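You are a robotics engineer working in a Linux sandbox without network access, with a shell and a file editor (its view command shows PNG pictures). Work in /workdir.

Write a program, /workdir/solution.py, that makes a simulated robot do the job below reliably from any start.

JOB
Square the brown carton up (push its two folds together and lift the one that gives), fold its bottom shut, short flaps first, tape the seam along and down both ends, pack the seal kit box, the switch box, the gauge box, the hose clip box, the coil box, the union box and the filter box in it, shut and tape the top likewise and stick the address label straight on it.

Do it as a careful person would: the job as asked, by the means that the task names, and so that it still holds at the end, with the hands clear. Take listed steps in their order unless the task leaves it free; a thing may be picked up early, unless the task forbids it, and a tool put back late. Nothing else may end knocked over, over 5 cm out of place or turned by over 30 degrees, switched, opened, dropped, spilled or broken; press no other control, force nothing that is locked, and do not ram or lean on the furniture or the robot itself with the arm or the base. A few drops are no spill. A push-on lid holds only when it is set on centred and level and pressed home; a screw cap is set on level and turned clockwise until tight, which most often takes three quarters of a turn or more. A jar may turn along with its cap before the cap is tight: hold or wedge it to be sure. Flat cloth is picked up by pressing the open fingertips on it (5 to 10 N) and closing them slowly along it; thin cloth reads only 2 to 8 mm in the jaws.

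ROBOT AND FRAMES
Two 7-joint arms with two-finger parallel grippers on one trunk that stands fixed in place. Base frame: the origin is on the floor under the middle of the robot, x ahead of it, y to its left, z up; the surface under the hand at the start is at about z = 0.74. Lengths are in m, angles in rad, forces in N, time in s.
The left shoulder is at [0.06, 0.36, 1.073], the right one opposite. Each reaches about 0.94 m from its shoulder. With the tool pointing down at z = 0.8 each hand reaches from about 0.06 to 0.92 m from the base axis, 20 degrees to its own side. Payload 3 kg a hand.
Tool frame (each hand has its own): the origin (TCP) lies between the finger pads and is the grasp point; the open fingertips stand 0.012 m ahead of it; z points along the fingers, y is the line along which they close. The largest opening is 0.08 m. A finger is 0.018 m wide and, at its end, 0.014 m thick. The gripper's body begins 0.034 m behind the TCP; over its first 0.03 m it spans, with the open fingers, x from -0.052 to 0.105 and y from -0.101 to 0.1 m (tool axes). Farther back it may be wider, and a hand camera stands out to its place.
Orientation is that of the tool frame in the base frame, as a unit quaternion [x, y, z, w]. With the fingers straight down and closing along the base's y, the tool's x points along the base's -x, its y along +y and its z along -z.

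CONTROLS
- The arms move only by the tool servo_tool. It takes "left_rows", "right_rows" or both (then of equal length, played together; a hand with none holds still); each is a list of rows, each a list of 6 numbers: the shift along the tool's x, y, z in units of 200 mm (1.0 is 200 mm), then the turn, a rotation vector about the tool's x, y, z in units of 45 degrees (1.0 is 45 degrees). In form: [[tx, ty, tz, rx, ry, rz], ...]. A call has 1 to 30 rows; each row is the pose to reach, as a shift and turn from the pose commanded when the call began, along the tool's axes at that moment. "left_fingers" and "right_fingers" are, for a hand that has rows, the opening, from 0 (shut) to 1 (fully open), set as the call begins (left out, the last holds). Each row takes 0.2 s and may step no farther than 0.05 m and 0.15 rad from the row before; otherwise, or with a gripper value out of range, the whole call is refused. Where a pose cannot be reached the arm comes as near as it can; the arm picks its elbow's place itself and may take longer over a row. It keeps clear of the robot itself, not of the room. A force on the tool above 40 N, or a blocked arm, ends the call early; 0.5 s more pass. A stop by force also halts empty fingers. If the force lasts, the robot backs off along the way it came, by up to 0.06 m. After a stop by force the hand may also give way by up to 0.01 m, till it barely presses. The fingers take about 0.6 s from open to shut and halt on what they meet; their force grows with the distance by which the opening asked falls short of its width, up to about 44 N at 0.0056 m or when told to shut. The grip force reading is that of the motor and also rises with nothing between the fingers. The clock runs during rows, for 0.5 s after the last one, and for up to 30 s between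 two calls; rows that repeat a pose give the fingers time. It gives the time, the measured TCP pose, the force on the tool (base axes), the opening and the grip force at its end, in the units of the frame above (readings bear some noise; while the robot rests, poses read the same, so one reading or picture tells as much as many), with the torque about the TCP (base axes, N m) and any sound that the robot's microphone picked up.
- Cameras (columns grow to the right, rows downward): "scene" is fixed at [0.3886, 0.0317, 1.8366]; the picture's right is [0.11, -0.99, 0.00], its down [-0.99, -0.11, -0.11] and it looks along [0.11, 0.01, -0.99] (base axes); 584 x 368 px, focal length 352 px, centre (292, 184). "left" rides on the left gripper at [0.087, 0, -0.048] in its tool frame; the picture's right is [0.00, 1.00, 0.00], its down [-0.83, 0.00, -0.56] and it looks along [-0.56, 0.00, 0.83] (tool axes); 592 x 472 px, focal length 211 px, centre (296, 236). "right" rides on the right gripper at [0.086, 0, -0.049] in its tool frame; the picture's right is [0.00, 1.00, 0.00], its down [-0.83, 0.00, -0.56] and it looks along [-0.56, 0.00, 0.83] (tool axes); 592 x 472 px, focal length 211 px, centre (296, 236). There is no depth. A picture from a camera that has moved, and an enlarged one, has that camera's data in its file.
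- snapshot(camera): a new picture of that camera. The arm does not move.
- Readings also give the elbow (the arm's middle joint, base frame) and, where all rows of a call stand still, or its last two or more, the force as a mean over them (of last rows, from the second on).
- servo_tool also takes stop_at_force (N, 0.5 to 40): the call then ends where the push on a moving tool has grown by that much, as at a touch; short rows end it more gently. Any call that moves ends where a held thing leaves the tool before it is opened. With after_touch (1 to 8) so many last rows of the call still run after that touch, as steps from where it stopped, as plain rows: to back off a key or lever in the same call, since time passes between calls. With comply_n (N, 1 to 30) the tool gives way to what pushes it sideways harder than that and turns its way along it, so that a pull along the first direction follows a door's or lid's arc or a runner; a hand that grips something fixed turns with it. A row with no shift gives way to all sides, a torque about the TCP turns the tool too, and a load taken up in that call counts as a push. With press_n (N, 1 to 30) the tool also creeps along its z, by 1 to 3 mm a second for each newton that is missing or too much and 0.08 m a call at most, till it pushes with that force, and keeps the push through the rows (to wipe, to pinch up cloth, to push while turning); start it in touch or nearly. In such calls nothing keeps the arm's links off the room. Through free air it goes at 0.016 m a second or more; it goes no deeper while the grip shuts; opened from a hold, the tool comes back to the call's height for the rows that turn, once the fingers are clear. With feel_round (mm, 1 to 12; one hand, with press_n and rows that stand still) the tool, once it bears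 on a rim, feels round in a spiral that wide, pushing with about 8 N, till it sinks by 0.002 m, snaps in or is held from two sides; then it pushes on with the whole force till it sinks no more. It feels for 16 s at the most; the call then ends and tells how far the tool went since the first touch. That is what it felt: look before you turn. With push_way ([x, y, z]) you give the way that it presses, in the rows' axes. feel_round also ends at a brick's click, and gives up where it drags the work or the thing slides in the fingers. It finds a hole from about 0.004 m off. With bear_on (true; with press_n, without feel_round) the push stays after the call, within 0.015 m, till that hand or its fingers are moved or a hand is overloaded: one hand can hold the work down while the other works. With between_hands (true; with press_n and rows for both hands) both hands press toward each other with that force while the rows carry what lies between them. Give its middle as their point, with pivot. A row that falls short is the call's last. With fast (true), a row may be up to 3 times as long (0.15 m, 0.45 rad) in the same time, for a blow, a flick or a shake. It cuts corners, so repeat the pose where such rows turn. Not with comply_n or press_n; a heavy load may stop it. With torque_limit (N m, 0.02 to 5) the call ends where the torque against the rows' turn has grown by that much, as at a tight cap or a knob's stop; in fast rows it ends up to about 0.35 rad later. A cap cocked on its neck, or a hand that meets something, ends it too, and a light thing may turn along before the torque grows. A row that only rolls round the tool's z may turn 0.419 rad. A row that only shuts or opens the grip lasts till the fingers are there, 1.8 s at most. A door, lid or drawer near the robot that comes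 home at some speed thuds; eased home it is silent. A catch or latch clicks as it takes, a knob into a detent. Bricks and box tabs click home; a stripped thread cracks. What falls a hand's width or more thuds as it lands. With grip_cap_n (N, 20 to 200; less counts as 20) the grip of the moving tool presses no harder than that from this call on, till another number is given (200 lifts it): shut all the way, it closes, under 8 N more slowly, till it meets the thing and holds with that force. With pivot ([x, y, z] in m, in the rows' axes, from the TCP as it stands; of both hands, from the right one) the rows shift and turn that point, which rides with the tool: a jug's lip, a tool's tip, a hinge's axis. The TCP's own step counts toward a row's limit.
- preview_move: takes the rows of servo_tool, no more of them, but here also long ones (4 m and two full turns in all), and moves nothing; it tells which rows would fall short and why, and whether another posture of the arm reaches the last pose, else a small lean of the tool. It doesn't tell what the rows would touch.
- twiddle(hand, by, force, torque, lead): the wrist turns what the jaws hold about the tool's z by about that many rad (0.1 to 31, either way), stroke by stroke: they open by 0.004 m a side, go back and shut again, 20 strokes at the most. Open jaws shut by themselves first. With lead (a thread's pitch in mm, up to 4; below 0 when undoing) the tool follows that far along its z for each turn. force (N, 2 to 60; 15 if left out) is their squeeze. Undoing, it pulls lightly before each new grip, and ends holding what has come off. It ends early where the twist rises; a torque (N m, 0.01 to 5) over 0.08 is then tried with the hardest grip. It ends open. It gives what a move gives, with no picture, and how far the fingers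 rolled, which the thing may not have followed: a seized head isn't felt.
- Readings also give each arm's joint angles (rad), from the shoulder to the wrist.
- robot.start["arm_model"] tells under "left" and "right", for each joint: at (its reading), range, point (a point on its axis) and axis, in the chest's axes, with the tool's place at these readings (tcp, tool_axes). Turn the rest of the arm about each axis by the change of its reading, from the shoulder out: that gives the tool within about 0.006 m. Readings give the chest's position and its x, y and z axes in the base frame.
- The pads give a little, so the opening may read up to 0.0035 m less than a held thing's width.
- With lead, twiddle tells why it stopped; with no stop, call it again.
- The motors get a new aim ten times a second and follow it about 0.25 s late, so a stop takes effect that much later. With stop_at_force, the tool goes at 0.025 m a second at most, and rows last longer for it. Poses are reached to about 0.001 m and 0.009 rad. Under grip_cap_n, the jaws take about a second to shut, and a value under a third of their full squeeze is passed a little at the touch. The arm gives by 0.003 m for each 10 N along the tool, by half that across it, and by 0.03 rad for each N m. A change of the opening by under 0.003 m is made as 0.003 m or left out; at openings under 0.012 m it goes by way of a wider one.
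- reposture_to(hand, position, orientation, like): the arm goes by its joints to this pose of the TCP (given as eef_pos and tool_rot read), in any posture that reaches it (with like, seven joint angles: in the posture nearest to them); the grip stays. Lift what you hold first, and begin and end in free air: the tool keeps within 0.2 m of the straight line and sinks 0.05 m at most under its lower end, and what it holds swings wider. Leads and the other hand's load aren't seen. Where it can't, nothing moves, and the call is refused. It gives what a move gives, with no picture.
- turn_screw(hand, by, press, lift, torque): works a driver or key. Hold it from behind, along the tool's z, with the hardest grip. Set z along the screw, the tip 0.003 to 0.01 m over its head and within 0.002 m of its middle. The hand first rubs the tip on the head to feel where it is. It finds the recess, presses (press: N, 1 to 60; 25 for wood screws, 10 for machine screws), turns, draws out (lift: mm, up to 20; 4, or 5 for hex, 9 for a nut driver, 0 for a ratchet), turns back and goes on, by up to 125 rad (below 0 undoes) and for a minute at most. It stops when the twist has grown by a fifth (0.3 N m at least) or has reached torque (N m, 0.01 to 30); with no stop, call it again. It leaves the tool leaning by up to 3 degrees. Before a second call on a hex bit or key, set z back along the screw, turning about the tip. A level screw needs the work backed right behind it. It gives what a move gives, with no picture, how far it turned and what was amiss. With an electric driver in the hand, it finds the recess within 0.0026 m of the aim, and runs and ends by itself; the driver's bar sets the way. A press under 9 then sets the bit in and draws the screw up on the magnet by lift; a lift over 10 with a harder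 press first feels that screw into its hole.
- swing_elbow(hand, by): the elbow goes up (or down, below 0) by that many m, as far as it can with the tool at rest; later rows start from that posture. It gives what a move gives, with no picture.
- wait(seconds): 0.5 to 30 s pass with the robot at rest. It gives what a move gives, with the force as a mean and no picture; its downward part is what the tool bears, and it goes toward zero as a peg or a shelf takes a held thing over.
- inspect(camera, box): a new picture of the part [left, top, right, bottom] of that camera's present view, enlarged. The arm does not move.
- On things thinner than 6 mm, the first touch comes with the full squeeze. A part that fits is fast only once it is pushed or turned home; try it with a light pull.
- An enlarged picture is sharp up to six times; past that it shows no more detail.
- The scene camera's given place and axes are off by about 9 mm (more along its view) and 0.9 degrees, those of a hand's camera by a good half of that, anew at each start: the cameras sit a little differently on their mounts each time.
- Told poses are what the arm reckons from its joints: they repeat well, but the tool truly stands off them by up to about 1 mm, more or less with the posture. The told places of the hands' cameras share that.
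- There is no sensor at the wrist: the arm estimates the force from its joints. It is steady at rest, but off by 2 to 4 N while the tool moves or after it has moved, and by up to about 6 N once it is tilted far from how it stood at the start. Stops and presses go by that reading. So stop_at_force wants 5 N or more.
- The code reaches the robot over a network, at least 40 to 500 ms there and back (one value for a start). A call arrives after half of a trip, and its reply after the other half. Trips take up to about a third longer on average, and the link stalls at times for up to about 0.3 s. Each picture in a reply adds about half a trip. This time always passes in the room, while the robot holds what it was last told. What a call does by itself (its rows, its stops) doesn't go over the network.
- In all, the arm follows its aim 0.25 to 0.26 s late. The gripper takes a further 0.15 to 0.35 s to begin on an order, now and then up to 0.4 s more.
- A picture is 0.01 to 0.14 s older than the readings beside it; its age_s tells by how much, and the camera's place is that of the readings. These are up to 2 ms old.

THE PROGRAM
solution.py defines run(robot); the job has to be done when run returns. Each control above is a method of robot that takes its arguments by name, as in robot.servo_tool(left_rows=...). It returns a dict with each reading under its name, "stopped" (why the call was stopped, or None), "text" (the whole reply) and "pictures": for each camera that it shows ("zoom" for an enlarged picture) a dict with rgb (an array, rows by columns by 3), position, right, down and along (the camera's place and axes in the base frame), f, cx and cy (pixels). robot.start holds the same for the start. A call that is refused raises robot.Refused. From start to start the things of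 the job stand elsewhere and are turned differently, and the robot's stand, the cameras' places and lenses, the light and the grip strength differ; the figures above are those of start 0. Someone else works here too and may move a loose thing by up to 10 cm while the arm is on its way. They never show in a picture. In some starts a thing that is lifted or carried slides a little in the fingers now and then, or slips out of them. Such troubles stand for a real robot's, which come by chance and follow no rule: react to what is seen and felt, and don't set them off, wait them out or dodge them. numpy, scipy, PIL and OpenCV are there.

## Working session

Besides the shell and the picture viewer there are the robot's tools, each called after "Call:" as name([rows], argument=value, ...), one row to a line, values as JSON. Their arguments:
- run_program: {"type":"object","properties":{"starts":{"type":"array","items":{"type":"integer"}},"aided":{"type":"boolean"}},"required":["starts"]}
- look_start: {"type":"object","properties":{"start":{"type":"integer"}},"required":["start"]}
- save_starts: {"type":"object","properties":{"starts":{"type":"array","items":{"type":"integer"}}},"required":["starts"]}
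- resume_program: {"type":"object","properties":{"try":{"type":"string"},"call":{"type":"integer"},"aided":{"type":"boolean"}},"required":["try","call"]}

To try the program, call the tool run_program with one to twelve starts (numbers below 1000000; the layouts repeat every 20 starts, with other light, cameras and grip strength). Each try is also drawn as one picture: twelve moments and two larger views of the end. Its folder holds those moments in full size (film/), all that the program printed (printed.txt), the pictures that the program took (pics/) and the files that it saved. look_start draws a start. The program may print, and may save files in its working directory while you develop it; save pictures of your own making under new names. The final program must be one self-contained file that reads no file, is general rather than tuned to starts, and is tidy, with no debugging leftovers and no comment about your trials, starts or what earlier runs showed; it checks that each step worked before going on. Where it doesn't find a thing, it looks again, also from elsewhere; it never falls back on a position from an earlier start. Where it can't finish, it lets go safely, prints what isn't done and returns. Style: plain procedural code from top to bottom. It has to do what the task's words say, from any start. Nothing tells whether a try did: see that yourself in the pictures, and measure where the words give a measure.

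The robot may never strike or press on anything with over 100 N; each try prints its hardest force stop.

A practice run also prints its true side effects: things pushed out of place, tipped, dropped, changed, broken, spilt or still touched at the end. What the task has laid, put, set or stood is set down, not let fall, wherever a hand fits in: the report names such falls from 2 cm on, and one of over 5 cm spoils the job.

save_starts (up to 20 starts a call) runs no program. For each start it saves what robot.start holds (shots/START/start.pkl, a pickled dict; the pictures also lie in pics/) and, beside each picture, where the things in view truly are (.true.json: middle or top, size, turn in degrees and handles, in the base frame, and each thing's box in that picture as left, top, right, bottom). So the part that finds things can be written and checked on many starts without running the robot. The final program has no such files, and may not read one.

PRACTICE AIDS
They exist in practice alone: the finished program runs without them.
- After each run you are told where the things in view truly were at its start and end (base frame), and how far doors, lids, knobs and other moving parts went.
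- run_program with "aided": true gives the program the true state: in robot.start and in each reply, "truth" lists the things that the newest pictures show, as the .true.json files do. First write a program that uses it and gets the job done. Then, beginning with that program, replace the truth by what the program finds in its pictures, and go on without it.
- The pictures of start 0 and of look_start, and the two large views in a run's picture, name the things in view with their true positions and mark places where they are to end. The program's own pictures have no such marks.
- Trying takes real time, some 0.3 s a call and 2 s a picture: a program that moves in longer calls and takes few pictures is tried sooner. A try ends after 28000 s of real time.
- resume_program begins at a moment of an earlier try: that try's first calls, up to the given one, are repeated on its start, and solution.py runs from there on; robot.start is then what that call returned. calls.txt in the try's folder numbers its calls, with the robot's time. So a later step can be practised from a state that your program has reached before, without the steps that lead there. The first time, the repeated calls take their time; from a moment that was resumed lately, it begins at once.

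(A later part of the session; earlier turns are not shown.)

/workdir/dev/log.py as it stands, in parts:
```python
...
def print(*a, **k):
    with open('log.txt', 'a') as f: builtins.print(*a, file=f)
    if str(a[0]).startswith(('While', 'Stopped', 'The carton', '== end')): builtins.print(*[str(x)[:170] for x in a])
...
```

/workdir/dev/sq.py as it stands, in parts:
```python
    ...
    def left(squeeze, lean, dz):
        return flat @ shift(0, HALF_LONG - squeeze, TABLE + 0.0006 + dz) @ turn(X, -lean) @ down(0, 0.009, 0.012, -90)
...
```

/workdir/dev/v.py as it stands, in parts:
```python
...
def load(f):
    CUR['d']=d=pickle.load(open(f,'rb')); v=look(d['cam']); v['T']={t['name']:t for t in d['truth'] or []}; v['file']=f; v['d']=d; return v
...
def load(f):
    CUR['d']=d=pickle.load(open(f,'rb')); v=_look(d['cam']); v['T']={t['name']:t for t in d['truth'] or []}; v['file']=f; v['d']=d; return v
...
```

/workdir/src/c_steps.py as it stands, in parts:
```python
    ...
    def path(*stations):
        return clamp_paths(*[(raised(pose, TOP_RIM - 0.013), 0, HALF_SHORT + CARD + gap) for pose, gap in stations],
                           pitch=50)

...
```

View /tmp/a4.png

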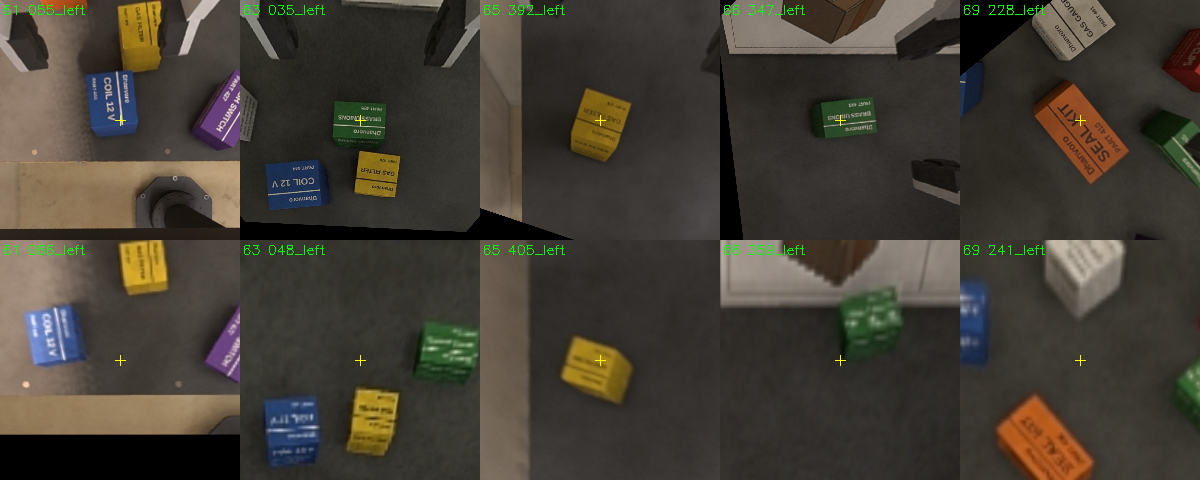

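Call:
run_program(starts=[70,71,72,73,74,75,76,77,78,79], aided=false)

```text
start 70: the program ran to its end; ended at 1182 s after 495 calls; force stops 0; side effects: none; picture: runs/113_start70/film.png
truly, at the start (base frame, m): brown carton middle [0.4, -0.126, 0.742], turned -70.0 degrees; seal kit box middle [0.504, 0.106, 0.752], turned 100.0 degrees; brown carton inside top [0.358, -0.141, 0.828], turned -70.0 degrees; switch box middle [0.549, 0.255, 0.754], turned 35.0 degrees; gauge box middle [0.379, 0.094, 0.758], turned -170.0 degrees; hose clip box middle [0.609, -0.038, 0.755], turned -54.0 degrees; coil box middle [0.645, 0.188, 0.76], turned -86.0 degrees; union box middle [0.596, 0.089, 0.753], turned 96.0 degrees; filter box middle [0.395, 0.205, 0.759], turned -151.0 degrees; address label middle [0.798, -0.361, 0.815], turned -125.0 degrees; brown carton back top flap middle [0.546, -0.253, 0.752], turned to 0.0 degrees (shut 90.0, open 0.0); brown carton back wall middle [0.458, -0.285, 0.752], turned to 178.0 degrees (shut 90.0, open 0.0); brown carton front top flap middle [0.488, -0.093, 0.742], turned to 0.0 degrees (shut 90.0, open 0.0); brown carton back bottom flap middle [0.37, -0.317, 0.752], turned to 0.0 degrees (shut 90.0, open 0.0); brown carton left top flap middle [0.472, -0.062, 0.749], turned to 0.0 degrees (shut 90.0, open 0.0); brown carton left wall middle [0.387, -0.093, 0.749], turned to 2.0 degrees (shut 90.0, open 0.0)
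truly, at the end (base frame, m): brown carton middle [0.472, -0.134, 0.792], turned 165.0 degrees; address label middle [0.514, -0.009, 0.845], turned -106.0 degrees; brown carton right top flap middle [0.417, -0.028, 0.839], turned to 89.8 degrees (shut 90.0, open 0.0); brown carton back top flap middle [0.503, -0.007, 0.843], turned to 90.1 degrees (shut 90.0, open 0.0); brown carton back wall middle [0.514, 0.035, 0.792], turned to 91.2 degrees (shut 90.0, open 0.0); brown carton front top flap middle [0.483, -0.092, 0.843], turned to 90.0 degrees (shut 90.0, open 0.0); brown carton right wall middle [0.375, -0.018, 0.792], turned to 88.8 degrees (shut 90.0, open 0.0)
truly, parts that move: brown carton back top flap turns from 90 (shut) to 0 (open) degrees: 0 at the start, 0 to 90.3 on the way, 90.1 at the end; brown carton back wall turns from 90 (shut) to 0 (open) degrees: 178 at the start, 45.4 to 178 on the way, 91.2 at the end; brown carton front top flap turns from 90 (shut) to 0 (open) degrees: 0 at the start, -0.7 to 90.3 on the way, 90 at the end; brown carton back bottom flap turns from 90 (shut) to 0 (open) degrees: 0 at the start, 0 to 90.3 on the way, 90 at the end; brown carton left top flap turns from 90 (shut) to 0 (open) degrees: 0 at the start, 0 to 107.2 on the way, 89.8 at the end; brown carton left wall turns from 90 (shut) to 0 (open) degrees: 2 at the start, 2 to 90 on the way, 88.8 at the end; brown carton left bottom flap turns from 90 (shut) to 0 (open) degrees: 0 at the start, 0 to 146.9 on the way, 89.7 at the end; brown carton front bottom flap turns from 90 (shut) to 0 (open) degrees: 0 at the start, -0.2 to 90.3 on the way, 90 at the end
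The carton is packed, taped and labelled.

start 71: the program ran to its end; ended at 1184 s after 553 calls; force stops 0; side effects: none; picture: runs/113_start71/film.png
truly, at the start (base frame, m): brown carton middle [0.37, -0.113, 0.742], turned -87.0 degrees; seal kit box middle [0.348, 0.323, 0.752], turned -45.0 degrees; brown carton inside top [0.325, -0.115, 0.828], turned -87.0 degrees; switch box middle [0.574, 0.227, 0.754], turned 92.0 degrees; gauge box middle [0.492, 0.09, 0.758], turned 74.0 degrees; hose clip box middle [0.652, -0.036, 0.755], turned 90.0 degrees; coil box middle [0.461, 0.299, 0.76], turned 30.0 degrees; union box middle [0.608, 0.085, 0.753], turned -85.0 degrees; filter box middle [0.411, 0.169, 0.759], turned -16.0 degrees; address label middle [0.738, -0.365, 0.815], turned -82.0 degrees; brown carton back top flap middle [0.471, -0.279, 0.752], turned to 0.0 degrees (shut 90.0, open 0.0); brown carton front top flap middle [0.463, -0.109, 0.742], turned to 0.0 degrees (shut 90.0, open 0.0); brown carton back wall middle [0.377, -0.283, 0.752], turned to 178.0 degrees (shut 90.0, open 0.0); brown carton left top flap middle [0.458, -0.074, 0.749], turned to 0.0 degrees (shut 90.0, open 0.0); brown carton left wall middle [0.368, -0.078, 0.749], turned to 2.0 degrees (shut 90.0, open 0.0); brown carton back bottom flap middle [0.284, -0.287, 0.752], turned to 0.0 degrees (shut 90.0, open 0.0)
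truly, at the end (base frame, m): brown carton middle [0.488, -0.163, 0.792], turned 166.0 degrees; address label middle [0.525, -0.041, 0.845], turned -105.0 degrees; brown carton front top flap middle [0.499, -0.122, 0.843], turned to 90.0 degrees (shut 90.0, open 0.0); brown carton right top flap middle [0.433, -0.059, 0.839], turned to 89.9 degrees (shut 90.0, open 0.0); brown carton back top flap middle [0.52, -0.037, 0.843], turned to 90.1 degrees (shut 90.0, open 0.0); brown carton back wall middle [0.531, 0.005, 0.792], turned to 90.3 degrees (shut 90.0, open 0.0); brown carton right wall middle [0.392, -0.049, 0.792], turned to 89.7 degrees (shut 90.0, open 0.0)
truly, parts that move: brown carton back top flap turns from 90 (shut) to 0 (open) degrees: 0 at the start, 0 to 90.3 on the way, 90.1 at the end; brown carton front top flap turns from 90 (shut) to 0 (open) degrees: 0 at the start, -0.4 to 90.3 on the way, 90 at the end; brown carton back wall turns from 90 (shut) to 0 (open) degrees: 178 at the start, 45.2 to 178 on the way, 90.3 at the end; brown carton left top flap turns from 90 (shut) to 0 (open) degrees: 0 at the start, 0 to 106.8 on the way, 89.9 at the end; brown carton left wall turns from 90 (shut) to 0 (open) degrees: 2 at the start, 2 to 90.7 on the way, 89.7 at the end; brown carton back bottom flap turns from 90 (shut) to 0 (open) degrees: 0 at the start, 0 to 90.3 on the way, 90 at the end; brown carton front bottom flap turns from 90 (shut) to 0 (open) degrees: 0 at the start, -0.2 to 90.3 on the way, 90 at the end; brown carton left bottom flap turns from 90 (shut) to 0 (open) degrees: 0 at the start, 0 to 146 on the way, 89.7 at the end
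While trying to move the seal kit box aside: the seal kit box is no longer where it was seen.
While trying to tape the top: stopped in row 5 (right hand): the held thing left the tool; the commanded pose is now the measured one.
While trying to tape the top: stopped in row 6 (right hand): the held thing left the tool; the commanded pose is now the measured one.
The carton is packed, taped and labelled.

start 72: the program ran to its end; ended at 1139 s after 568 calls; force stops 0; side effects: none; picture: runs/113_start72/film.png
truly, at the start (base frame, m): brown carton middle [0.673, -0.098, 0.742], turned -83.0 degrees; seal kit box middle [0.482, 0.258, 0.752], turned -90.0 degrees; brown carton inside top [0.629, -0.103, 0.828], turned -83.0 degrees; switch box middle [0.578, 0.32, 0.754], turned -121.0 degrees; gauge box middle [0.542, 0.139, 0.758], turned -127.0 degrees; hose clip box middle [0.675, 0.122, 0.755], turned 163.0 degrees; coil box middle [0.675, 0.215, 0.76], turned 165.0 degrees; union box middle [0.771, 0.207, 0.753], turned 114.0 degrees; filter box middle [0.673, 0.292, 0.759], turned 1.0 degrees; address label middle [0.909, -0.308, 0.815], turned -98.0 degrees; brown carton front bottom flap middle [0.58, -0.109, 0.742], turned to 0.0 degrees (shut 90.0, open 0.0); brown carton left bottom flap middle [0.579, -0.074, 0.749], turned to 0.0 degrees (shut 90.0, open 0.0); brown carton back bottom flap middle [0.6, -0.278, 0.752], turned to 0.0 degrees (shut 90.0, open 0.0); brown carton left wall middle [0.669, -0.063, 0.749], turned to 2.0 degrees (shut 90.0, open 0.0); brown carton right bottom flap middle [0.608, -0.312, 0.745], turned to -0.0 degrees (shut 90.0, open 0.0); brown carton back wall middle [0.693, -0.267, 0.752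], turned to 178.0 degrees (shut 90.0, open 0.0)
truly, at the end (base frame, m): brown carton middle [0.578, -0.099, 0.792], turned -27.0 degrees; seal kit box middle [0.477, -0.105, 0.759], turned 63.0 degrees; switch box middle [0.475, -0.097, 0.785], turned 62.0 degrees; union box middle [0.553, -0.143, 0.796], turned -117.0 degrees; filter box middle [0.667, 0.286, 0.759], turned -10.0 degrees; address label middle [0.909, -0.308, 0.815], turned -98.0 degrees; brown carton back top flap middle [0.503, -0.255, 0.886], turned to 0.6 degrees (shut 90.0, open 0.0); brown carton left top flap middle [0.432, -0.123, 0.882], turned to 0.0 degrees (shut 90.0, open 0.0); brown carton front top flap middle [0.579, -0.099, 0.886], turned to -0.6 degrees (shut 90.0, open 0.0); brown carton right top flap middle [0.649, -0.232, 0.882], turned to 0.0 degrees (shut 90.0, open 0.0); brown carton back wall middle [0.503, -0.256, 0.792], turned to 91.0 degrees (shut 90.0, open 0.0); brown carton left wall middle [0.432, -0.123, 0.792], turned to 89.0 degrees (shut 90.0, open 0.0); blue tape gun middle [0.629, -0.5, 0.769], turned 5.0 degrees
truly, parts that move: brown carton front bottom flap turns from 90 (shut) to 0 (open) degrees: 0 at the start, 0 to 90.3 on the way, 90 at the end; brown carton left bottom flap turns from 90 (shut) to 0 (open) degrees: 0 at the start, 0 to 150.3 on the way, 89.7 at the end; brown carton back bottom flap turns from 90 (shut) to 0 (open) degrees: 0 at the start, 0 to 90.3 on the way, 90 at the end; brown carton left wall turns from 90 (shut) to 0 (open) degrees: 2 at the start, 2 to 91.1 on the way, 89 at the end; brown carton right bottom flap turns from 90 (shut) to 0 (open) degrees: -0 at the start, -0 to 145.3 on the way, 89.7 at the end;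 brown carton back wall turns from 90 (shut) to 0 (open) degrees: 178 at the start, 45 to 178 on the way, 91 at the end; brown carton right wall turns from 90 (shut) to 0 (open) degrees: 2 at the start, 2 to 135 on the way, 89 at the end; brown carton left top flap turns from 90 (shut) to 0 (open) degrees: 0 at the start, 0 to 0 on the way, 0 at the end
While trying to pack the hose clip box: stopped in row 8 (left hand): the held thing left the tool; the commanded pose is now the measured one.
While trying to pack the union box: stopped in row 14 (left hand): the held thing left the tool; the commanded pose is now the measured one.
While trying to pack the filter box: the filter box does not go down into its place.
While trying to pack the filter box: the filter box does not go down into its place.
While trying to pack the filter box: the filter box does not go down into its place.
While trying to pack the filter box: the filter box does not go down into its place.
While trying to pack the filter box: the filter box does not go down into its place.
While trying to pack the filter box: the filter box does not go down into its place.
While trying to pack the filter box: the filter box does not go down into its place.
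While trying to pack the filter box: stopped in row 8 (left hand): the held thing left the tool; the commanded pose is now the measured one.
While trying to pack the filter box: the filter box does not go down into its place.
Stopped: could not pack the filter box. Not done: packing the boxes, folding the top shut, taping the top, sticking the label on.

start 73: the program ran to its end; ended at 1075 s after 509 calls; force stops 0; side effects: none; picture: runs/113_start73/film.png
truly, at the start (base frame, m): brown carton middle [0.492, -0.05, 0.742], turned -104.0 degrees; seal kit box middle [0.313, 0.321, 0.752], turned 115.0 degrees; brown carton inside top [0.448, -0.039, 0.828], turned -104.0 degrees; switch box middle [0.413, 0.379, 0.754], turned -92.0 degrees; gauge box middle [0.579, 0.23, 0.758], turned -166.0 degrees; hose clip box middle [0.643, 0.134, 0.755], turned -8.0 degrees; coil box middle [0.523, 0.345, 0.76], turned 119.0 degrees; union box middle [0.494, 0.19, 0.753], turned -41.0 degrees; filter box middle [0.407, 0.272, 0.759], turned -123.0 degrees; address label middle [0.69, -0.3, 0.815], turned -90.0 degrees; brown carton back top flap middle [0.542, -0.238, 0.752], turned to 0.0 degrees (shut 90.0, open 0.0); brown carton back wall middle [0.451, -0.215, 0.752], turned to 178.0 degrees (shut 90.0, open 0.0); brown carton front top flap middle [0.583, -0.073, 0.742], turned to 0.0 degrees (shut 90.0, open 0.0); brown carton left top flap middle [0.587, -0.038, 0.749], turned to 0.0 degrees (shut 90.0, open 0.0); brown carton left wall middle [0.5, -0.016, 0.749], turned to 2.0 degrees (shut 90.0, open 0.0); label feeder middle [0.716, -0.3, 0.777], turned -90.0 degrees
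truly, at the end (base frame, m): brown carton middle [0.477, -0.136, 0.792], turned 165.0 degrees; address label middle [0.514, -0.009, 0.845], turned -105.0 degrees; brown carton right top flap middle [0.422, -0.031, 0.839], turned to 89.8 degrees (shut 90.0, open 0.0); brown carton back top flap middle [0.507, -0.009, 0.843], turned to 90.1 degrees (shut 90.0, open 0.0); brown carton front top flap middle [0.488, -0.094, 0.843], turned to 90.0 degrees (shut 90.0, open 0.0); brown carton back wall middle [0.518, 0.033, 0.792], turned to 91.1 degrees (shut 90.0, open 0.0); blue tape gun middle [0.482, -0.455, 0.769], turned 5.0 degrees; brown carton right wall middle [0.38, -0.021, 0.792], turned to 88.9 degrees (shut 90.0, open 0.0)
truly, parts that move: brown carton back top flap turns from 90 (shut) to 0 (open) degrees: 0 at the start, -0.2 to 90.3 on the way, 90.1 at the end; brown carton back wall turns from 90 (shut) to 0 (open) degrees: 178 at the start, 45 to 178 on the way, 91.1 at the end; brown carton front top flap turns from 90 (shut) to 0 (open) degrees: 0 at the start, -0.9 to 90.3 on the way, 90 at the end; brown carton left top flap turns from 90 (shut) to 0 (open) degrees: 0 at the start, 0 to 106.4 on the way, 89.8 at the end; brown carton left wall turns from 90 (shut) to 0 (open) degrees: 2 at the start, 2 to 91.1 on the way, 88.9 at the end; brown carton back bottom flap turns from 90 (shut) to 0 (open) degrees: 0 at the start, 0 to 90.3 on the way, 90 at the end; brown carton front bottom flap turns from 90 (shut) to 0 (open) degrees: 0 at the start, -0.1 to 90.3 on the way, 90 at the end; brown carton left bottom flap turns from 90 (shut) to 0 (open) degrees: 0 at the start, 0 to 147.7 on the way, 89.7 at the end
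The carton is packed, taped and labelled.

start 74: the program ran to its end; ended at 994 s after 480 calls; force stops 0; side effects: none; picture: runs/113_start74/film.png
truly, at the start (base frame, m): brown carton middle [0.553, 0.011, 0.742], turned -91.0 degrees; seal kit box middle [0.536, 0.5, 0.752], turned 119.0 degrees; brown carton inside top [0.509, 0.011, 0.828], turned -91.0 degrees; switch box middle [0.55, 0.246, 0.754], turned -60.0 degrees; gauge box middle [0.778, 0.225, 0.758], turned -169.0 degrees; hose clip box middle [0.443, 0.237, 0.755], turned 67.0 degrees; coil box middle [0.663, 0.438, 0.76], turned 39.0 degrees; union box middle [0.764, 0.391, 0.753], turned 114.0 degrees; filter box middle [0.545, 0.393, 0.759], turned 160.0 degrees; address label middle [0.914, -0.21, 0.815], turned -103.0 degrees; brown carton back bottom flap middle [0.458, -0.158, 0.752], turned to 0.0 degrees (shut 90.0, open 0.0); brown carton front bottom flap middle [0.46, 0.012, 0.742], turned to 0.0 degrees (shut 90.0, open 0.0); brown carton left bottom flap middle [0.464, 0.047, 0.749], turned to 0.0 degrees (shut 90.0, open 0.0); brown carton back wall middle [0.552, -0.159, 0.752], turned to 178.0 degrees (shut 90.0, open 0.0); brown carton left wall middle [0.554, 0.046, 0.749], turned to 2.0 degrees (shut 90.0, open 0.0); brown carton back top flap middle [0.646, -0.16, 0.752], turned to 0.0 degrees (shut 90.0, open 0.0)
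truly, at the end (base frame, m): brown carton middle [0.538, -0.169, 0.792], turned 165.0 degrees; address label middle [0.573, -0.046, 0.845], turned -106.0 degrees; brown carton front top flap middle [0.549, -0.127, 0.843], turned to 90.0 degrees (shut 90.0, open 0.0); brown carton right top flap middle [0.483, -0.064, 0.839], turned to 89.8 degrees (shut 90.0, open 0.0); brown carton back top flap middle [0.57, -0.043, 0.843], turned to 90.0 degrees (shut 90.0, open 0.0); blue tape gun middle [0.582, -0.403, 0.769], turned 5.0 degrees; brown carton right wall middle [0.442, -0.053, 0.792], turned to 89.3 degrees (shut 90.0, open 0.0); brown carton back wall middle [0.581, -0.001, 0.792], turned to 90.7 degrees (shut 90.0, open 0.0)
truly, parts that move: brown carton back bottom flap turns from 90 (shut) to 0 (open) degrees: 0 at the start, 0 to 90.3 on the way, 90 at the end; brown carton front bottom flap turns from 90 (shut) to 0 (open) degrees: 0 at the start, 0 to 90.3 on the way, 90 at the end; brown carton left bottom flap turns from 90 (shut) to 0 (open) degrees: 0 at the start, 0 to 145.3 on the way, 89.7 at the end; brown carton back wall turns from 90 (shut) to 0 (open) degrees: 178 at the start, 45 to 178 on the way, 90.7 at the end; brown carton left wall turns from 90 (shut) to 0 (open) degrees: 2 at the start, 2 to 90.2 on the way, 89.3 at the end; brown carton back top flap turns from 90 (shut) to 0 (open) degrees: 0 at the start, -0.6 to 90.3 on the way, 90 at the end; brown carton front top flap turns from 90 (shut) to 0 (open) degrees: 0 at the start, 0 to 90.3 on the way, 90 at the end; brown carton left top flap turns from 90 (shut) to 0 (open) degrees: 0 at the start, 0 to 106.7 on the way, 89.8 at the end
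While trying to pack the switch box: the fingers did not close on the switch box.
The carton is packed, taped and labelled.

start 75: the program ran to its end; ended at 1172 s after 534 calls; force stops 0; side effects: none; picture: runs/113_start75/film.png
truly, at the start (base frame, m): brown carton middle [0.56, -0.115, 0.742], turned -90.0 degrees; seal kit box middle [0.443, 0.269, 0.752], turned -68.0 degrees; brown carton inside top [0.515, -0.115, 0.828], turned -90.0 degrees; switch box middle [0.666, 0.285, 0.754], turned -169.0 degrees; gauge box middle [0.53, 0.206, 0.758], turned 104.0 degrees; hose clip box middle [0.724, 0.108, 0.755], turned -52.0 degrees; coil box middle [0.743, 0.205, 0.76], turned 144.0 degrees; union box middle [0.534, 0.112, 0.753], turned -128.0 degrees; filter box middle [0.737, 0.017, 0.759], turned 18.0 degrees; address label middle [0.79, -0.4, 0.815], turned -90.0 degrees; brown carton back bottom flap middle [0.466, -0.285, 0.752], turned to 0.0 degrees (shut 90.0, open 0.0); brown carton back wall middle [0.56, -0.285, 0.752], turned to 178.0 degrees (shut 90.0, open 0.0); brown carton front bottom flap middle [0.466, -0.115, 0.742], turned to 0.0 degrees (shut 90.0, open 0.0); brown carton back top flap middle [0.654, -0.285, 0.752], turned to 0.0 degrees (shut 90.0, open 0.0); brown carton left bottom flap middle [0.47, -0.08, 0.749], turned to 0.0 degrees (shut 90.0, open 0.0); brown carton left wall middle [0.56, -0.08, 0.749], turned to 2.0 degrees (shut 90.0, open 0.0)
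truly, at the end (base frame, m): brown carton middle [0.537, -0.168, 0.792], turned 165.0 degrees; address label middle [0.576, -0.042, 0.845], turned -105.0 degrees; brown carton front top flap middle [0.548, -0.127, 0.843], turned to 90.0 degrees (shut 90.0, open 0.0); brown carton right top flap middle [0.481, -0.062, 0.839], turned to 89.8 degrees (shut 90.0, open 0.0); brown carton back top flap middle [0.565, -0.041, 0.843], turned to 90.1 degrees (shut 90.0, open 0.0); brown carton right wall middle [0.439, -0.052, 0.792], turned to 87.8 degrees (shut 90.0, open 0.0); brown carton back wall middle [0.576, 0.001, 0.792], turned to 92.2 degrees (shut 90.0, open 0.0)
truly, parts that move: brown carton back bottom flap turns from 90 (shut) to 0 (open) degrees: 0 at the start, 0 to 90.3 on the way, 90 at the end; brown carton back wall turns from 90 (shut) to 0 (open) degrees: 178 at the start, 45.1 to 178 on the way, 92.2 at the end; brown carton front bottom flap turns from 90 (shut) to 0 (open) degrees: 0 at the start, 0 to 90.3 on the way, 90 at the end; brown carton back top flap turns from 90 (shut) to 0 (open) degrees: 0 at the start, -1.2 to 90.3 on the way, 90.1 at the end; brown carton left bottom flap turns from 90 (shut) to 0 (open) degrees: 0 at the start, 0 to 148.4 on the way, 89.7 at the end; brown carton left wall turns from 90 (shut) to 0 (open) degrees: 2 at the start, 2 to 90.9 on the way, 87.8 at the end; brown carton front top flap turns from 90 (shut) to 0 (open) degrees: 0 at the start, -0.5 to 90.3 on the way, 90 at the end; brown carton left top flap turns from 90 (shut) to 0 (open) degrees: 0 at the start, 0 to 106.9 on the way, 89.8 at the end
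While trying to tape the bottom: stopped in row 3 (right hand): the held thing left the tool; the commanded pose is now the measured one.
While trying to tape the bottom: the roller does not meet the carton.
While trying to pack the hose clip box: stopped in row 11 (left hand): the held thing left the tool; the commanded pose is now the measured one.
The carton is packed, taped and labelled.

start 76: the program ran to its end; ended at 1057 s after 462 calls; force stops 0; side effects: none; picture: runs/113_start76/film.png
truly, at the start (base frame, m): brown carton middle [0.52, -0.071, 0.742], turned -90.0 degrees; seal kit box middle [0.429, 0.335, 0.752], turned 34.0 degrees; brown carton inside top [0.475, -0.071, 0.828], turned -90.0 degrees; switch box middle [0.646, 0.35, 0.754], turned -50.0 degrees; gauge box middle [0.64, 0.247, 0.758], turned 20.0 degrees; hose clip box middle [0.699, 0.091, 0.755], turned -137.0 degrees; coil box middle [0.589, 0.118, 0.76], turned 133.0 degrees; union box middle [0.393, 0.083, 0.753], turned -99.0 degrees; filter box middle [0.45, 0.213, 0.759], turned 176.0 degrees; address label middle [0.745, -0.258, 0.815], turned -104.0 degrees; label feeder middle [0.77, -0.264, 0.777], turned -104.0 degrees; brown carton back top flap middle [0.613, -0.241, 0.752], turned to 0.0 degrees (shut 90.0, open 0.0); brown carton front top flap middle [0.614, -0.071, 0.742], turned to 0.0 degrees (shut 90.0, open 0.0); brown carton left top flap middle [0.61, -0.036, 0.749], turned to 0.0 degrees (shut 90.0, open 0.0); brown carton right top flap middle [0.609, -0.276, 0.745], turned to -0.0 degrees (shut 90.0, open 0.0); brown carton back wall middle [0.519, -0.241, 0.752], turned to 178.0 degrees (shut 90.0, open 0.0)
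truly, at the end (base frame, m): brown carton middle [0.532, -0.168, 0.792], turned 165.0 degrees; address label middle [0.569, -0.042, 0.845], turned -105.0 degrees; brown carton front top flap middle [0.543, -0.126, 0.843], turned to 90.0 degrees (shut 90.0, open 0.0); brown carton right top flap middle [0.477, -0.062, 0.839], turned to 89.8 degrees (shut 90.0, open 0.0); brown carton back top flap middle [0.562, -0.041, 0.843], turned to 90.0 degrees (shut 90.0, open 0.0); blue tape gun middle [0.534, -0.455, 0.769], turned 5.0 degrees; brown carton right wall middle [0.435, -0.052, 0.792], turned to 88.7 degrees (shut 90.0, open 0.0)
truly, parts that move: brown carton back top flap turns from 90 (shut) to 0 (open) degrees: 0 at the start, -0.3 to 90.3 on the way, 90 at the end; brown carton front top flap turns from 90 (shut) to 0 (open) degrees: 0 at the start, -0.2 to 90.3 on the way, 90 at the end; brown carton left top flap turns from 90 (shut) to 0 (open) degrees: 0 at the start, 0 to 106.2 on the way, 89.8 at the end; brown carton right top flap turns from 90 (shut) to 0 (open) degrees: -0 at the start, -0 to 106.3 on the way, 89.8 at the end; brown carton back wall turns from 90 (shut) to 0 (open) degrees: 178 at the start, 45.5 to 178 on the way, 91.3 at the end; brown carton back bottom flap turns from 90 (shut) to 0 (open) degrees: 0 at the start, 0 to 90.3 on the way, 90 at the end; brown carton front bottom flap turns from 90 (shut) to 0 (open) degrees: 0 at the start, -0.3 to 90.3 on the way, 90 at the end; brown carton left bottom flap turns from 90 (shut) to 0 (open) degrees: 0 at the start, 0 to 146.7 on the way, 89.7 at the end
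The carton is packed, taped and labelled.

start 77: the program ran to its end; ended at 1078 s after 460 calls; force stops 0; side effects: none; picture: runs/113_start77/film.png
truly, at the start (base frame, m): brown carton middle [0.61, 0.035, 0.742], turned -90.0 degrees; seal kit box middle [0.71, 0.217, 0.752], turned 53.0 degrees; brown carton inside top [0.565, 0.035, 0.828], turned -90.0 degrees; switch box middle [0.473, 0.342, 0.754], turned -73.0 degrees; gauge box middle [0.821, 0.351, 0.758], turned 105.0 degrees; hose clip box middle [0.666, 0.408, 0.755], turned -175.0 degrees; coil box middle [0.516, 0.426, 0.76], turned -20.0 degrees; union box middle [0.806, 0.107, 0.753], turned 50.0 degrees; filter box middle [0.621, 0.223, 0.759], turned -148.0 degrees; address label middle [0.84, -0.25, 0.815], turned -90.0 degrees; brown carton back wall middle [0.61, -0.135, 0.752], turned to 178.0 degrees (shut 90.0, open 0.0); brown carton back top flap middle [0.704, -0.135, 0.752], turned to 0.0 degrees (shut 90.0, open 0.0); brown carton back bottom flap middle [0.516, -0.135, 0.752], turned to 0.0 degrees (shut 90.0, open 0.0); blue tape gun middle [0.629, -0.403, 0.769], turned 5.0 degrees; label feeder middle [0.866, -0.25, 0.777], turned -90.0 degrees; brown carton front top flap middle [0.704, 0.035, 0.742], turned to 0.0 degrees (shut 90.0, open 0.0)
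truly, at the end (base frame, m): brown carton middle [0.536, -0.168, 0.792], turned 165.0 degrees; address label middle [0.568, -0.044, 0.845], turned -105.0 degrees; brown carton front top flap middle [0.547, -0.126, 0.843], turned to 90.0 degrees (shut 90.0, open 0.0); brown carton back top flap middle [0.566, -0.041, 0.843], turned to 90.1 degrees (shut 90.0, open 0.0); brown carton right top flap middle [0.481, -0.062, 0.839], turned to 89.8 degrees (shut 90.0, open 0.0); brown carton back wall middle [0.577, 0.001, 0.792], turned to 91.4 degrees (shut 90.0, open 0.0); brown carton right wall middle [0.439, -0.052, 0.792], turned to 88.6 degrees (shut 90.0, open 0.0); brown carton left top flap middle [0.632, -0.105, 0.839], turned to 89.8 degrees (shut 90.0, open 0.0); blue tape gun middle [0.637, -0.406, 0.769], turned 6.0 degrees
truly, parts that move: brown carton back wall turns from 90 (shut) to 0 (open) degrees: 178 at the start, 45.7 to 178 on the way, 91.4 at the end; brown carton back top flap turns from 90 (shut) to 0 (open) degrees: 0 at the start, -1.1 to 90.3 on the way, 90.1 at the end; brown carton back bottom flap turns from 90 (shut) to 0 (open) degrees: 0 at the start, 0 to 90.3 on the way, 90 at the end; brown carton front top flap turns from 90 (shut) to 0 (open) degrees: 0 at the start, -0.3 to 90.3 on the way, 90 at the end; brown carton left wall turns from 90 (shut) to 0 (open) degrees: 2 at the start, 2 to 90 on the way, 88.6 at the end; brown carton front bottom flap turns from 90 (shut) to 0 (open) degrees: 0 at the start, 0 to 90.3 on the way, 90 at the end; brown carton left bottom flap turns from 90 (shut) to 0 (open) degrees: 0 at the start, 0 to 144.2 on the way, 89.7 at the end; brown carton left top flap turns from 90 (shut) to 0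 (open) degrees: 0 at the start, 0 to 106.7 on the way, 89.8 at the end
The carton is packed, taped and labelled.

start 78: the program ran to its end; ended at 989 s after 460 calls; force stops 0; side effects: none; picture: runs/113_start78/film.png
truly, at the start (base frame, m): brown carton middle [0.5, -0.057, 0.742], turned -96.0 degrees; seal kit box middle [0.43, 0.362, 0.752], turned -52.0 degrees; brown carton inside top [0.456, -0.052, 0.828], turned -96.0 degrees; switch box middle [0.697, 0.271, 0.754], turned 161.0 degrees; gauge box middle [0.734, 0.081, 0.758], turned -113.0 degrees; hose clip box middle [0.61, 0.151, 0.755], turned 104.0 degrees; coil box middle [0.606, 0.241, 0.76], turned -15.0 degrees; union box middle [0.518, 0.129, 0.753], turned 47.0 degrees; filter box middle [0.395, 0.247, 0.759], turned -141.0 degrees; address label middle [0.782, -0.317, 0.815], turned -102.0 degrees; brown carton front top flap middle [0.594, -0.066, 0.742], turned to 0.0 degrees (shut 90.0, open 0.0); brown carton back top flap middle [0.576, -0.235, 0.752], turned to 0.0 degrees (shut 90.0, open 0.0); brown carton left top flap middle [0.594, -0.031, 0.749], turned to 0.0 degrees (shut 90.0, open 0.0); brown carton back wall middle [0.483, -0.226, 0.752], turned to 178.0 degrees (shut 90.0, open 0.0); brown carton left wall middle [0.504, -0.022, 0.749], turned to 2.0 degrees (shut 90.0, open 0.0); brown carton front bottom flap middle [0.407, -0.047, 0.742], turned to 0.0 degrees (shut 90.0, open 0.0)
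truly, at the end (base frame, m): brown carton middle [0.532, -0.166, 0.792], turned 165.0 degrees; address label middle [0.567, -0.039, 0.845], turned -105.0 degrees; brown carton right top flap middle [0.477, -0.06, 0.839], turned to 89.8 degrees (shut 90.0, open 0.0); brown carton front top flap middle [0.543, -0.124, 0.843], turned to 90.0 degrees (shut 90.0, open 0.0); brown carton back top flap middle [0.562, -0.039, 0.843], turned to 90.0 degrees (shut 90.0, open 0.0); brown carton right wall middle [0.435, -0.05, 0.792], turned to 88.7 degrees (shut 90.0, open 0.0)
truly, parts that move: brown carton front top flap turns from 90 (shut) to 0 (open) degrees: 0 at the start, -0.5 to 90.3 on the way, 90 at the end; brown carton back top flap turns from 90 (shut) to 0 (open) degrees: 0 at the start, 0 to 90.3 on the way, 90 at the end; brown carton left top flap turns from 90 (shut) to 0 (open) degrees: 0 at the start, 0 to 106.3 on the way, 89.8 at the end; brown carton back wall turns from 90 (shut) to 0 (open) degrees: 178 at the start, 45 to 178 on the way, 91.3 at the end; brown carton left wall turns from 90 (shut) to 0 (open) degrees: 2 at the start, 2 to 90.3 on the way, 88.7 at the end; brown carton front bottom flap turns from 90 (shut) to 0 (open) degrees: 0 at the start, -0.1 to 90.3 on the way, 90 at the end; brown carton left bottom flap turns from 90 (shut) to 0 (open) degrees: 0 at the start, 0 to 149.4 on the way, 89.7 at the end; brown carton back bottom flap turns from 90 (shut) to 0 (open) degrees: 0 at the start, 0 to 90.3 on the way, 90 at the end
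The carton is packed, taped and labelled.

start 79: the program ran to its end; ended at 1117 s after 519 calls; force stops 0; side effects: none; picture: runs/113_start79/film.png
truly, at the start (base frame, m): brown carton middle [0.56, -0.115, 0.742], turned -90.0 degrees; seal kit box middle [0.672, 0.067, 0.752], turned 10.0 degrees; brown carton inside top [0.515, -0.115, 0.828], turned -90.0 degrees; switch box middle [0.764, 0.155, 0.754], turned 130.0 degrees; gauge box middle [0.538, 0.081, 0.758], turned 50.0 degrees; hose clip box middle [0.768, -0.054, 0.755], turned 43.0 degrees; coil box middle [0.525, 0.282, 0.76], turned -58.0 degrees; union box middle [0.624, 0.231, 0.753], turned 87.0 degrees; filter box middle [0.393, 0.048, 0.759], turned -176.0 degrees; address label middle [0.79, -0.4, 0.815], turned -90.0 degrees; brown carton back bottom flap middle [0.466, -0.285, 0.752], turned to 0.0 degrees (shut 90.0, open 0.0); brown carton front bottom flap middle [0.466, -0.115, 0.742], turned to 0.0 degrees (shut 90.0, open 0.0); brown carton back wall middle [0.56, -0.285, 0.752], turned to 178.0 degrees (shut 90.0, open 0.0); brown carton left bottom flap middle [0.47, -0.08, 0.749], turned to 0.0 degrees (shut 90.0, open 0.0); brown carton left wall middle [0.56, -0.08, 0.749], turned to 2.0 degrees (shut 90.0, open 0.0); brown carton right bottom flap middle [0.47, -0.32, 0.745], turned to -0.0 degrees (shut 90.0, open 0.0)
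truly, at the end (base frame, m): brown carton middle [0.532, -0.167, 0.792], turned 165.0 degrees; address label middle [0.568, -0.041, 0.845], turned -105.0 degrees; brown carton front top flap middle [0.542, -0.125, 0.843], turned to 90.0 degrees (shut 90.0, open 0.0); brown carton right top flap middle [0.476, -0.062, 0.839], turned to 89.8 degrees (shut 90.0, open 0.0); brown carton back top flap middle [0.562, -0.04, 0.843], turned to 90.0 degrees (shut 90.0, open 0.0); brown carton right wall middle [0.434, -0.052, 0.792], turned to 89.2 degrees (shut 90.0, open 0.0); brown carton back wall middle [0.573, 0.002, 0.792], turned to 90.8 degrees (shut 90.0, open 0.0)
truly, parts that move: brown carton back bottom flap turns from 90 (shut) to 0 (open) degrees: 0 at the start, 0 to 90.3 on the way, 90 at the end; brown carton front bottom flap turns from 90 (shut) to 0 (open) degrees: 0 at the start, -0.4 to 90.3 on the way, 90 at the end; brown carton back wall turns from 90 (shut) to 0 (open) degrees: 178 at the start, 45.4 to 178 on the way, 90.8 at the end; brown carton left bottom flap turns from 90 (shut) to 0 (open) degrees: 0 at the start, 0 to 147.7 on the way, 89.7 at the end; brown carton left wall turns from 90 (shut) to 0 (open) degrees: 2 at the start, 2 to 90.8 on the way, 89.2 at the end; brown carton right bottom flap turns from 90 (shut) to 0 (open) degrees: -0 at the start, -0 to 146.1 on the way, 89.7 at the end; brown carton right wall turns from 90 (shut) to 0 (open) degrees: 2 at the start, 2 to 134.6 on the way, 89.2 at the end; brown carton left top flap turns from 90 (shut) to 0 (open) degrees: 0 at the start, 0 to 107.6 on the way, 89.8 at the end
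While trying to pack the switch box: the fingers did not close on the switch box.
The carton is packed, taped and labelled.
```

```bash
cd /workdir; python3 - <<'E'
import json,glob,os,numpy as np,cv2
fs=sorted(glob.glob('runs/113_start72/pics/*left.json'),key=lambda f:int(os.path.basename(f).split('_')[0]))
ins=[f for f in fs if abs(json.load(open(f))['position'][2]-1.05)<0.006]
ts=[]
for f in ins[:12]:
    t=cv2.resize(cv2.imread(f[:-5]+'.png')[70:290,186:406],(250,250),interpolation=cv2.INTER_CUBIC); t=np.clip(t*1.5,0,255).astype('u1')
    cv2.putText(t,os.path.basename(f)[:-5],(2,14),0,0.45,(0,255,0),1); ts.append(t)
cv2.imwrite('/tmp/a.png',np.vstack([np.hstack(ts[:6]),np.hstack(ts[6:12])]))
E
grep -n "^def " src/c_steps.py | sed -n 1,80p | tr '\n' ' ' | cut -c1-2500; sed -n '/^BOXES/,/^}/p' src/b_const.py
```

```text
4:def both(pose_for, *values): 9:def travel_both(paths): 14:def square_up(flat, first, goal): 61:def clamp_paths(*stations, pitch=10): 68:def quarter_turn(start, end, rolls, half_width, lift, spread): 83:def tip_over(start, end, rolls, half_width, lift, spread=0.06): 95:def stand_up(sleeve, goal): 103:def slide_across(carton, turned, goal): 117:def push_along(carton, distance): 132:def shift_carton(carton, goal, rim): 144:def turn_on_end(carton, goal): 149:def turn_upright(on_end, goal): 154:def swivel(carton, goal, rim): 176:def flap_push(frame, hinge, side, angle, reach, gap=0.0, along=0.0): 186:def fold_pair(frame, hinge, along, furthest, seconds): 203:def fold_short_flaps(carton, rim, seconds): 208:def fold_long_flaps(carton, rim): 212:def crease_short_flaps(carton): 225:def fold_top_long_flaps(carton): 263:def gun_grasp(gun): 267:def gun_points(): 275:def swing_gun(lying, standing, parts): 291:def lay_gun_flat(): 308:def take_gun(): 331:def lay_gun_down():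 342:def steadying(carton, top, height): 347:def run_tape(carton, rim): 407:def box_grasps(name, box): 414:def upright_path(start, end, first_yaw, last_yaw): 421:def hand_yaw(pose): 426:def way_to_carton(name, grasp, carton): 433:def in_lane(lane, x, height, lean=0, outward=0.0): 439:def leave_carton(): 448:def carry_box(name, box, path, blocks): 456:def push_to_end(lane, end, height, spread): 468:def stow_box(name, box, grasp, blocks): 496:def label_pinch(back=0.0, height=0.0): 501:def label_over(carton, x, height): 507:def take_label(carton): 520:def lay_label(carton): 546:def press_label(label): 
BOXES = {
    "seal kit box": {"colour": "orange", "size": (0.090, 0.052, 0.024), "stow": (1, 0.032, 25, 0.0035, 0)},
    "switch box": {"colour": "purple", "size": (0.072, 0.042, 0.028), "stow": (1, 0.036, 25, 0.031, 0.08)},
    "gauge box": {"colour": "pale", "size": (0.055, 0.055, 0.036), "stow": (-1, 0.047, 25, 0.0035, 0.066)},
    "hose clip box": {"colour": "red", "size": (0.060, 0.048, 0.030), "stow": (-1, 0.037, 0, 0.0035, 0)},
    "coil box": {"colour": "blue", "size": (0.052, 0.046, 0.040), "stow": (1, 0.034, 0, 0.0035, 0)},
    "union box": {"colour": "green", "size": (0.058, 0.040, 0.026), "stow": (1, 0.034, 0, 0.0435, 0)},
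    "filter box": {"colour": "yellow", "size": (0.042, 0.042, 0.038), "stow": (-1, 0.034, 0, 0.0335, 0)},
}
```

View /tmp/a.png

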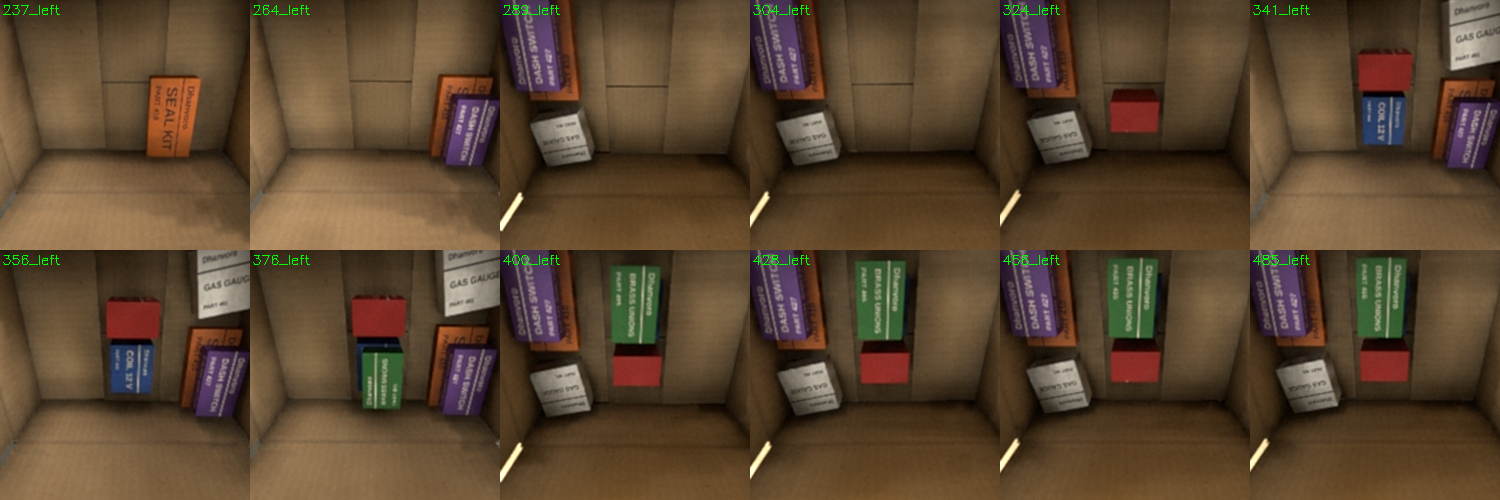

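```bash
cd /workdir && python3 - <<'E'
import json,glob,os,numpy as np,cv2
fs=sorted(glob.glob('runs/113_start72/pics/*.json'),key=lambda f:int(os.path.basename(f).split('_')[0]))
ts=[]
for f in fs:
    n=int(os.path.basename(f).split('_')[0])
    if 290<n<324 and 'left' in f:
        d=json.load(open(f)); im=cv2.imread(f[:-5]+'.png'); h=cv2.cvtColor(im,cv2.COLOR_BGR2HSV)
        m=((h[...,0]<5)|(h[...,0]>172))&(h[...,1]>150)&(h[...,2]>50)
        print(n,d['position'],m.sum())
        if m.sum()<30: continue
        v,u=np.median(np.argwhere(m),0); r=max(40,1.3*m.sum()**.5); s=125/r
        t=cv2.warpAffine(im,np.array([[s,0,125-s*u],[0,s,125-s*v]]),(250,250),flags=cv2.INTER_CUBIC)
        cv2.putText(t,os.path.basename(f)[:-5],(2,14),0,0.45,(0,255,0),1); ts.append(t)
cv2.imwrite('/tmp/a.png',np.hstack(ts))
E
sed -n '/^def box_grasps/,/^def label_pinch/p' src/c_steps.py; sed -n '/^def find_box/,/^def see_boxes/p;/^def confirm_box/,/^$/p' src/d2_see.py; sed -n '/^def view_inside/,/^def see_inside/p' src/d2_see.py
```

```text
293 [0.5831, 0.1542, 0.8933] 5189
304 [0.5675, -0.1244, 1.054] 5
307 [0.2664, 0.2406, 1.2231] 419
309 [0.6954, 0.3505, 1.1485] 467
312 [0.5585, 0.1122, 0.894] 7715
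def box_grasps(name, box):
    """The ways to take a box across its width, offset so that it lands in its lane."""
    size, (_, lane_y, _, _, _) = BOXES[name]["size"], BOXES[name]["stow"]
    yaws = (0, 180) if size[0] - size[1] > 0.003 else (0, 90, 180, 270)
    return [box @ turn(Z, yaw) @ down(CAMERA_OFFSET - lane_y, 0, TABLE + size[2]) for yaw in yaws]


def upright_path(start, end, first_yaw, last_yaw):
    """Level poses from one point to another, turning about the vertical between two given yaws."""
    count = 1 + int(max(abs(last_yaw - first_yaw) / 8, apart(start, end)[0] / 0.025))
    return [down(*(start[:3, 3] + part * (end[:3, 3] - start[:3, 3])), first_yaw + part * (last_yaw - first_yaw))
            for part in steps(0, 1, count)]


def hand_yaw(pose):
    """The yaw of an upright left hand, unwrapped to the range of its wrist."""
    return wrap(yaw_of(pose @ np.linalg.inv(down(0, 0, 0))) + 70) - 70


def way_to_carton(name, grasp, carton):
    """The hand's path, at the height of its grasp, to the box's lane in the carton."""
    lane = BOXES[name]["stow"][0]
    end = carton @ shift(0, lane * CAMERA_OFFSET, grasp[2, 3])
    return upright_path(grasp, end, hand_yaw(grasp), yaw_of(carton) + 90 * lane)


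def in_lane(lane, x, height, lean=0, outward=0.0):
    """The left hand in the open carton: its fingers close along the seam and its camera is over the other lane."""
    place = shift(x, lane * (CAMERA_OFFSET + outward), TABLE + height)
    return state["carton"] @ place @ turn(Y, lean) @ down(0, 0, 0, 90 * lane)


def leave_carton():
    """Lift the left hand out of the open carton, by way of its middle."""
    pose = state["aim"]["left"]
    lane = np.sign((np.linalg.inv(state["carton"]) @ pose)[1, 3])
    go("left", raised(pose, max(0, TABLE + 0.085 - pose[2, 3])), in_lane(lane, 0, 0.16), in_lane(lane, 0, 0.265),
       step=[0.015, 0.015, 0.03])
    state["in carton"] = False


def carry_box(name, box, path, blocks):
    """Lift the held box and take it along a path that starts at its grasp, just high enough to pass over the rest."""
    length, width, _ = state["sizes"][name]
    load = carry(np.linalg.inv(path[0]) @ box, grid_points(length / 2, width / 2, [TABLE], 3))
    lifted = skim(path, np.vstack([load, hand_points(opening("left"))]), blocks)
    go("left", raised(path[0], 0.02), *lifted, step=[0.012] + [0.04] * len(lifted))


def push_to_end(lane, end, height, spread):
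    """Bring the shut fingers down beside a box in the carton and spread them, to push it toward one end."""
    go("left", in_lane(lane, -0.012 * end, height + 0.05), step=0.02)
    set_grip("left", 0)
    if go("left", in_lane(lane, -0.012 * end, height, 0, 0.003), step=0.005, touch=10):
        raise Failed("the fingers came down on something in the carton")
    go("left", in_lane(lane, 0.006 * end, height, 0, 0.003), step=0.004)
    for gap in steps(0, spread, 4):
        go("left", grip=gap)
    go("left", in_lane(lane, 0, height + 0.026), step=0.01)


def stow_box(name, box, grasp, blocks):
    """Carry the held box into the carton, set it down in its lane and push it to the end if it goes there.

    Where an earlier box has gone astray in the carton, this one is set on whatever it meets below the rim.
    """
    (_, width, height), (lane, _, lean, support, push) = BOXES[name]["size"], BOXES[name]["stow"]
    x, outward, lowest = (-0.031, 0.004, 0.035) if lean else (0, 0, 0.033)
    support = CARD if state["strays"] else support
    low = max(lowest, support + height * cos(lean) + width / 2 * sin(lean) + 0.002)
    carry_box(name, box, [grasp] + way_to_carton(name, grasp, state["carton"]), blocks)
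    confirm_carton("right")
    state["in carton"] = True
    go("left", in_lane(lane, 0, 0.16), in_lane(lane, x, 0.11, lean), step=[0.03, 0.012])
    go("left", in_lane(lane, x, low + 0.015, lean, outward), in_lane(lane, x, low, lean, outward), step=0.005, touch=12)
    level = pose_of("left")[2, 3] - TABLE
    if not holds("left") or level > (0.096 if state["strays"] else low + 0.012):
        raise Failed(f"the {name} does not go down into its place")
    set_grip("left", width + 0.012)
    del state["box home"]
    go("left", in_lane(lane, x + 0.02 * sin(lean), level + 0.025, lean), step=0.01)
    if push:
        push_to_end(lane, -1, 0.034, push)
    state["settled"] = name
    leave_carton()


# ---------------------------------------------------------------- label

def label_pinch(back=0.0, height=0.0):
def find_box(name, views, near=None):
    """Where a box lies. It is taken to have the same side up as before, unless another fits clearly better."""
    def free(place):
        handle = block(raised(state["gun"], TABLE), 0.08, 0.02, 0.05)
        return clearance([[*place[:2], TABLE + 0.02]], fixed_blocks() + [handle]) > 0.005

    (length, width, height), colour = BOXES[name]["size"], BOXES[name]["colour"]
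    lies = [state["sizes"][name], (length, width, height), (length, height, width), (width, height, length)]
    found, least, yaws = None, 0.55, range(0, 180, 15)
    for size in dict.fromkeys(lies):
        if near is None:
            groups = at_blobs(views, colour, TABLE + size[2] / 2, state["leaflet"] - 0.03, yaws)
        else:
            groups = [[place_of(near)] if size == lies[0] else [[*near[:2, 3], yaw] for yaw in yaws]]
        box, share = find(lambda values, view: box_shape(size, values), groups, views, colour, least, free)
        least = max(least, share + 0.15, 0.7)
        if box is not None:
            found, state["sizes"][name] = box, size
            if near is None:
                break
    return found


def find_gun(views, near=None):
    """Where the tape gun is. It is taken to lie flat, unless standing on an edge fits clearly better."""
    groups = [[place_of(near)]] if near is not None else at_blobs(
        views, "blue", TABLE + 0.03, state["leaflet"], range(0, 360, 15))
    found, least = None, 0.55
    for lie in GUN_LIES:
        gun, share = find(lambda values, view: gun_shape(lie, values), groups, views, "blue tape", least)
        least = max(least, share + 0.15 * (lie == 0))
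        if gun is not None:
            found, state["gun lie"] = gun, lie
    return found


def find_label(views, height, near=None):
    groups = [[place_of(near)]] if near is not None else at_blobs(
        views, "white", height, state["leaflet"] + 0.2, range(-90, 90, 15))
    label = find(lambda values, view: label_shape(values, height), groups, views, "white", 0.75)[0]
    return None if label is None else ground(*label[:2, 3], wrap(yaw_of(label), 180))


def still_there(name, old, new):
    if new is None or apart(old, new)[0] > 0.02 or apart(old, new)[1] > 0.25:
        raise Failed(f"the {name} is no longer where it was seen")
    return new


def see_boxes():
def confirm_box(name):
    old, size = state["boxes"][name], state["sizes"][name]
    state["boxes"][name] = still_there(name, old, find_box(name, [look("left")], old))
    if state["sizes"][name] != size:
        raise Failed(f"the {name} has another side up than it seemed")
    return state["boxes"][name]

def view_inside(lane):
    visit("left", in_lane(lane, 0, 0.265))
    return look("left")


def patch_inside(name, view):
    """A mask of where a picture shows the box's colour in the open carton."""
    inside = silhouette(view, [cuboid(state["carton"], (-0.115, -0.08, TABLE + 0.005), (0.115, 0.08, TABLE + 0.07))])
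    colour = BOXES[name]["colour"].replace("pale", "grey")
    lettering = np.ones((3, 3) if colour == "grey" else (7, 7))
    patch = cv2.morphologyEx((likeness(view, colour) > 0) * inside, cv2.MORPH_CLOSE, lettering)
    return cv2.morphologyEx(patch, cv2.MORPH_OPEN, np.ones((9, 9)))


def see_inside(name):
```

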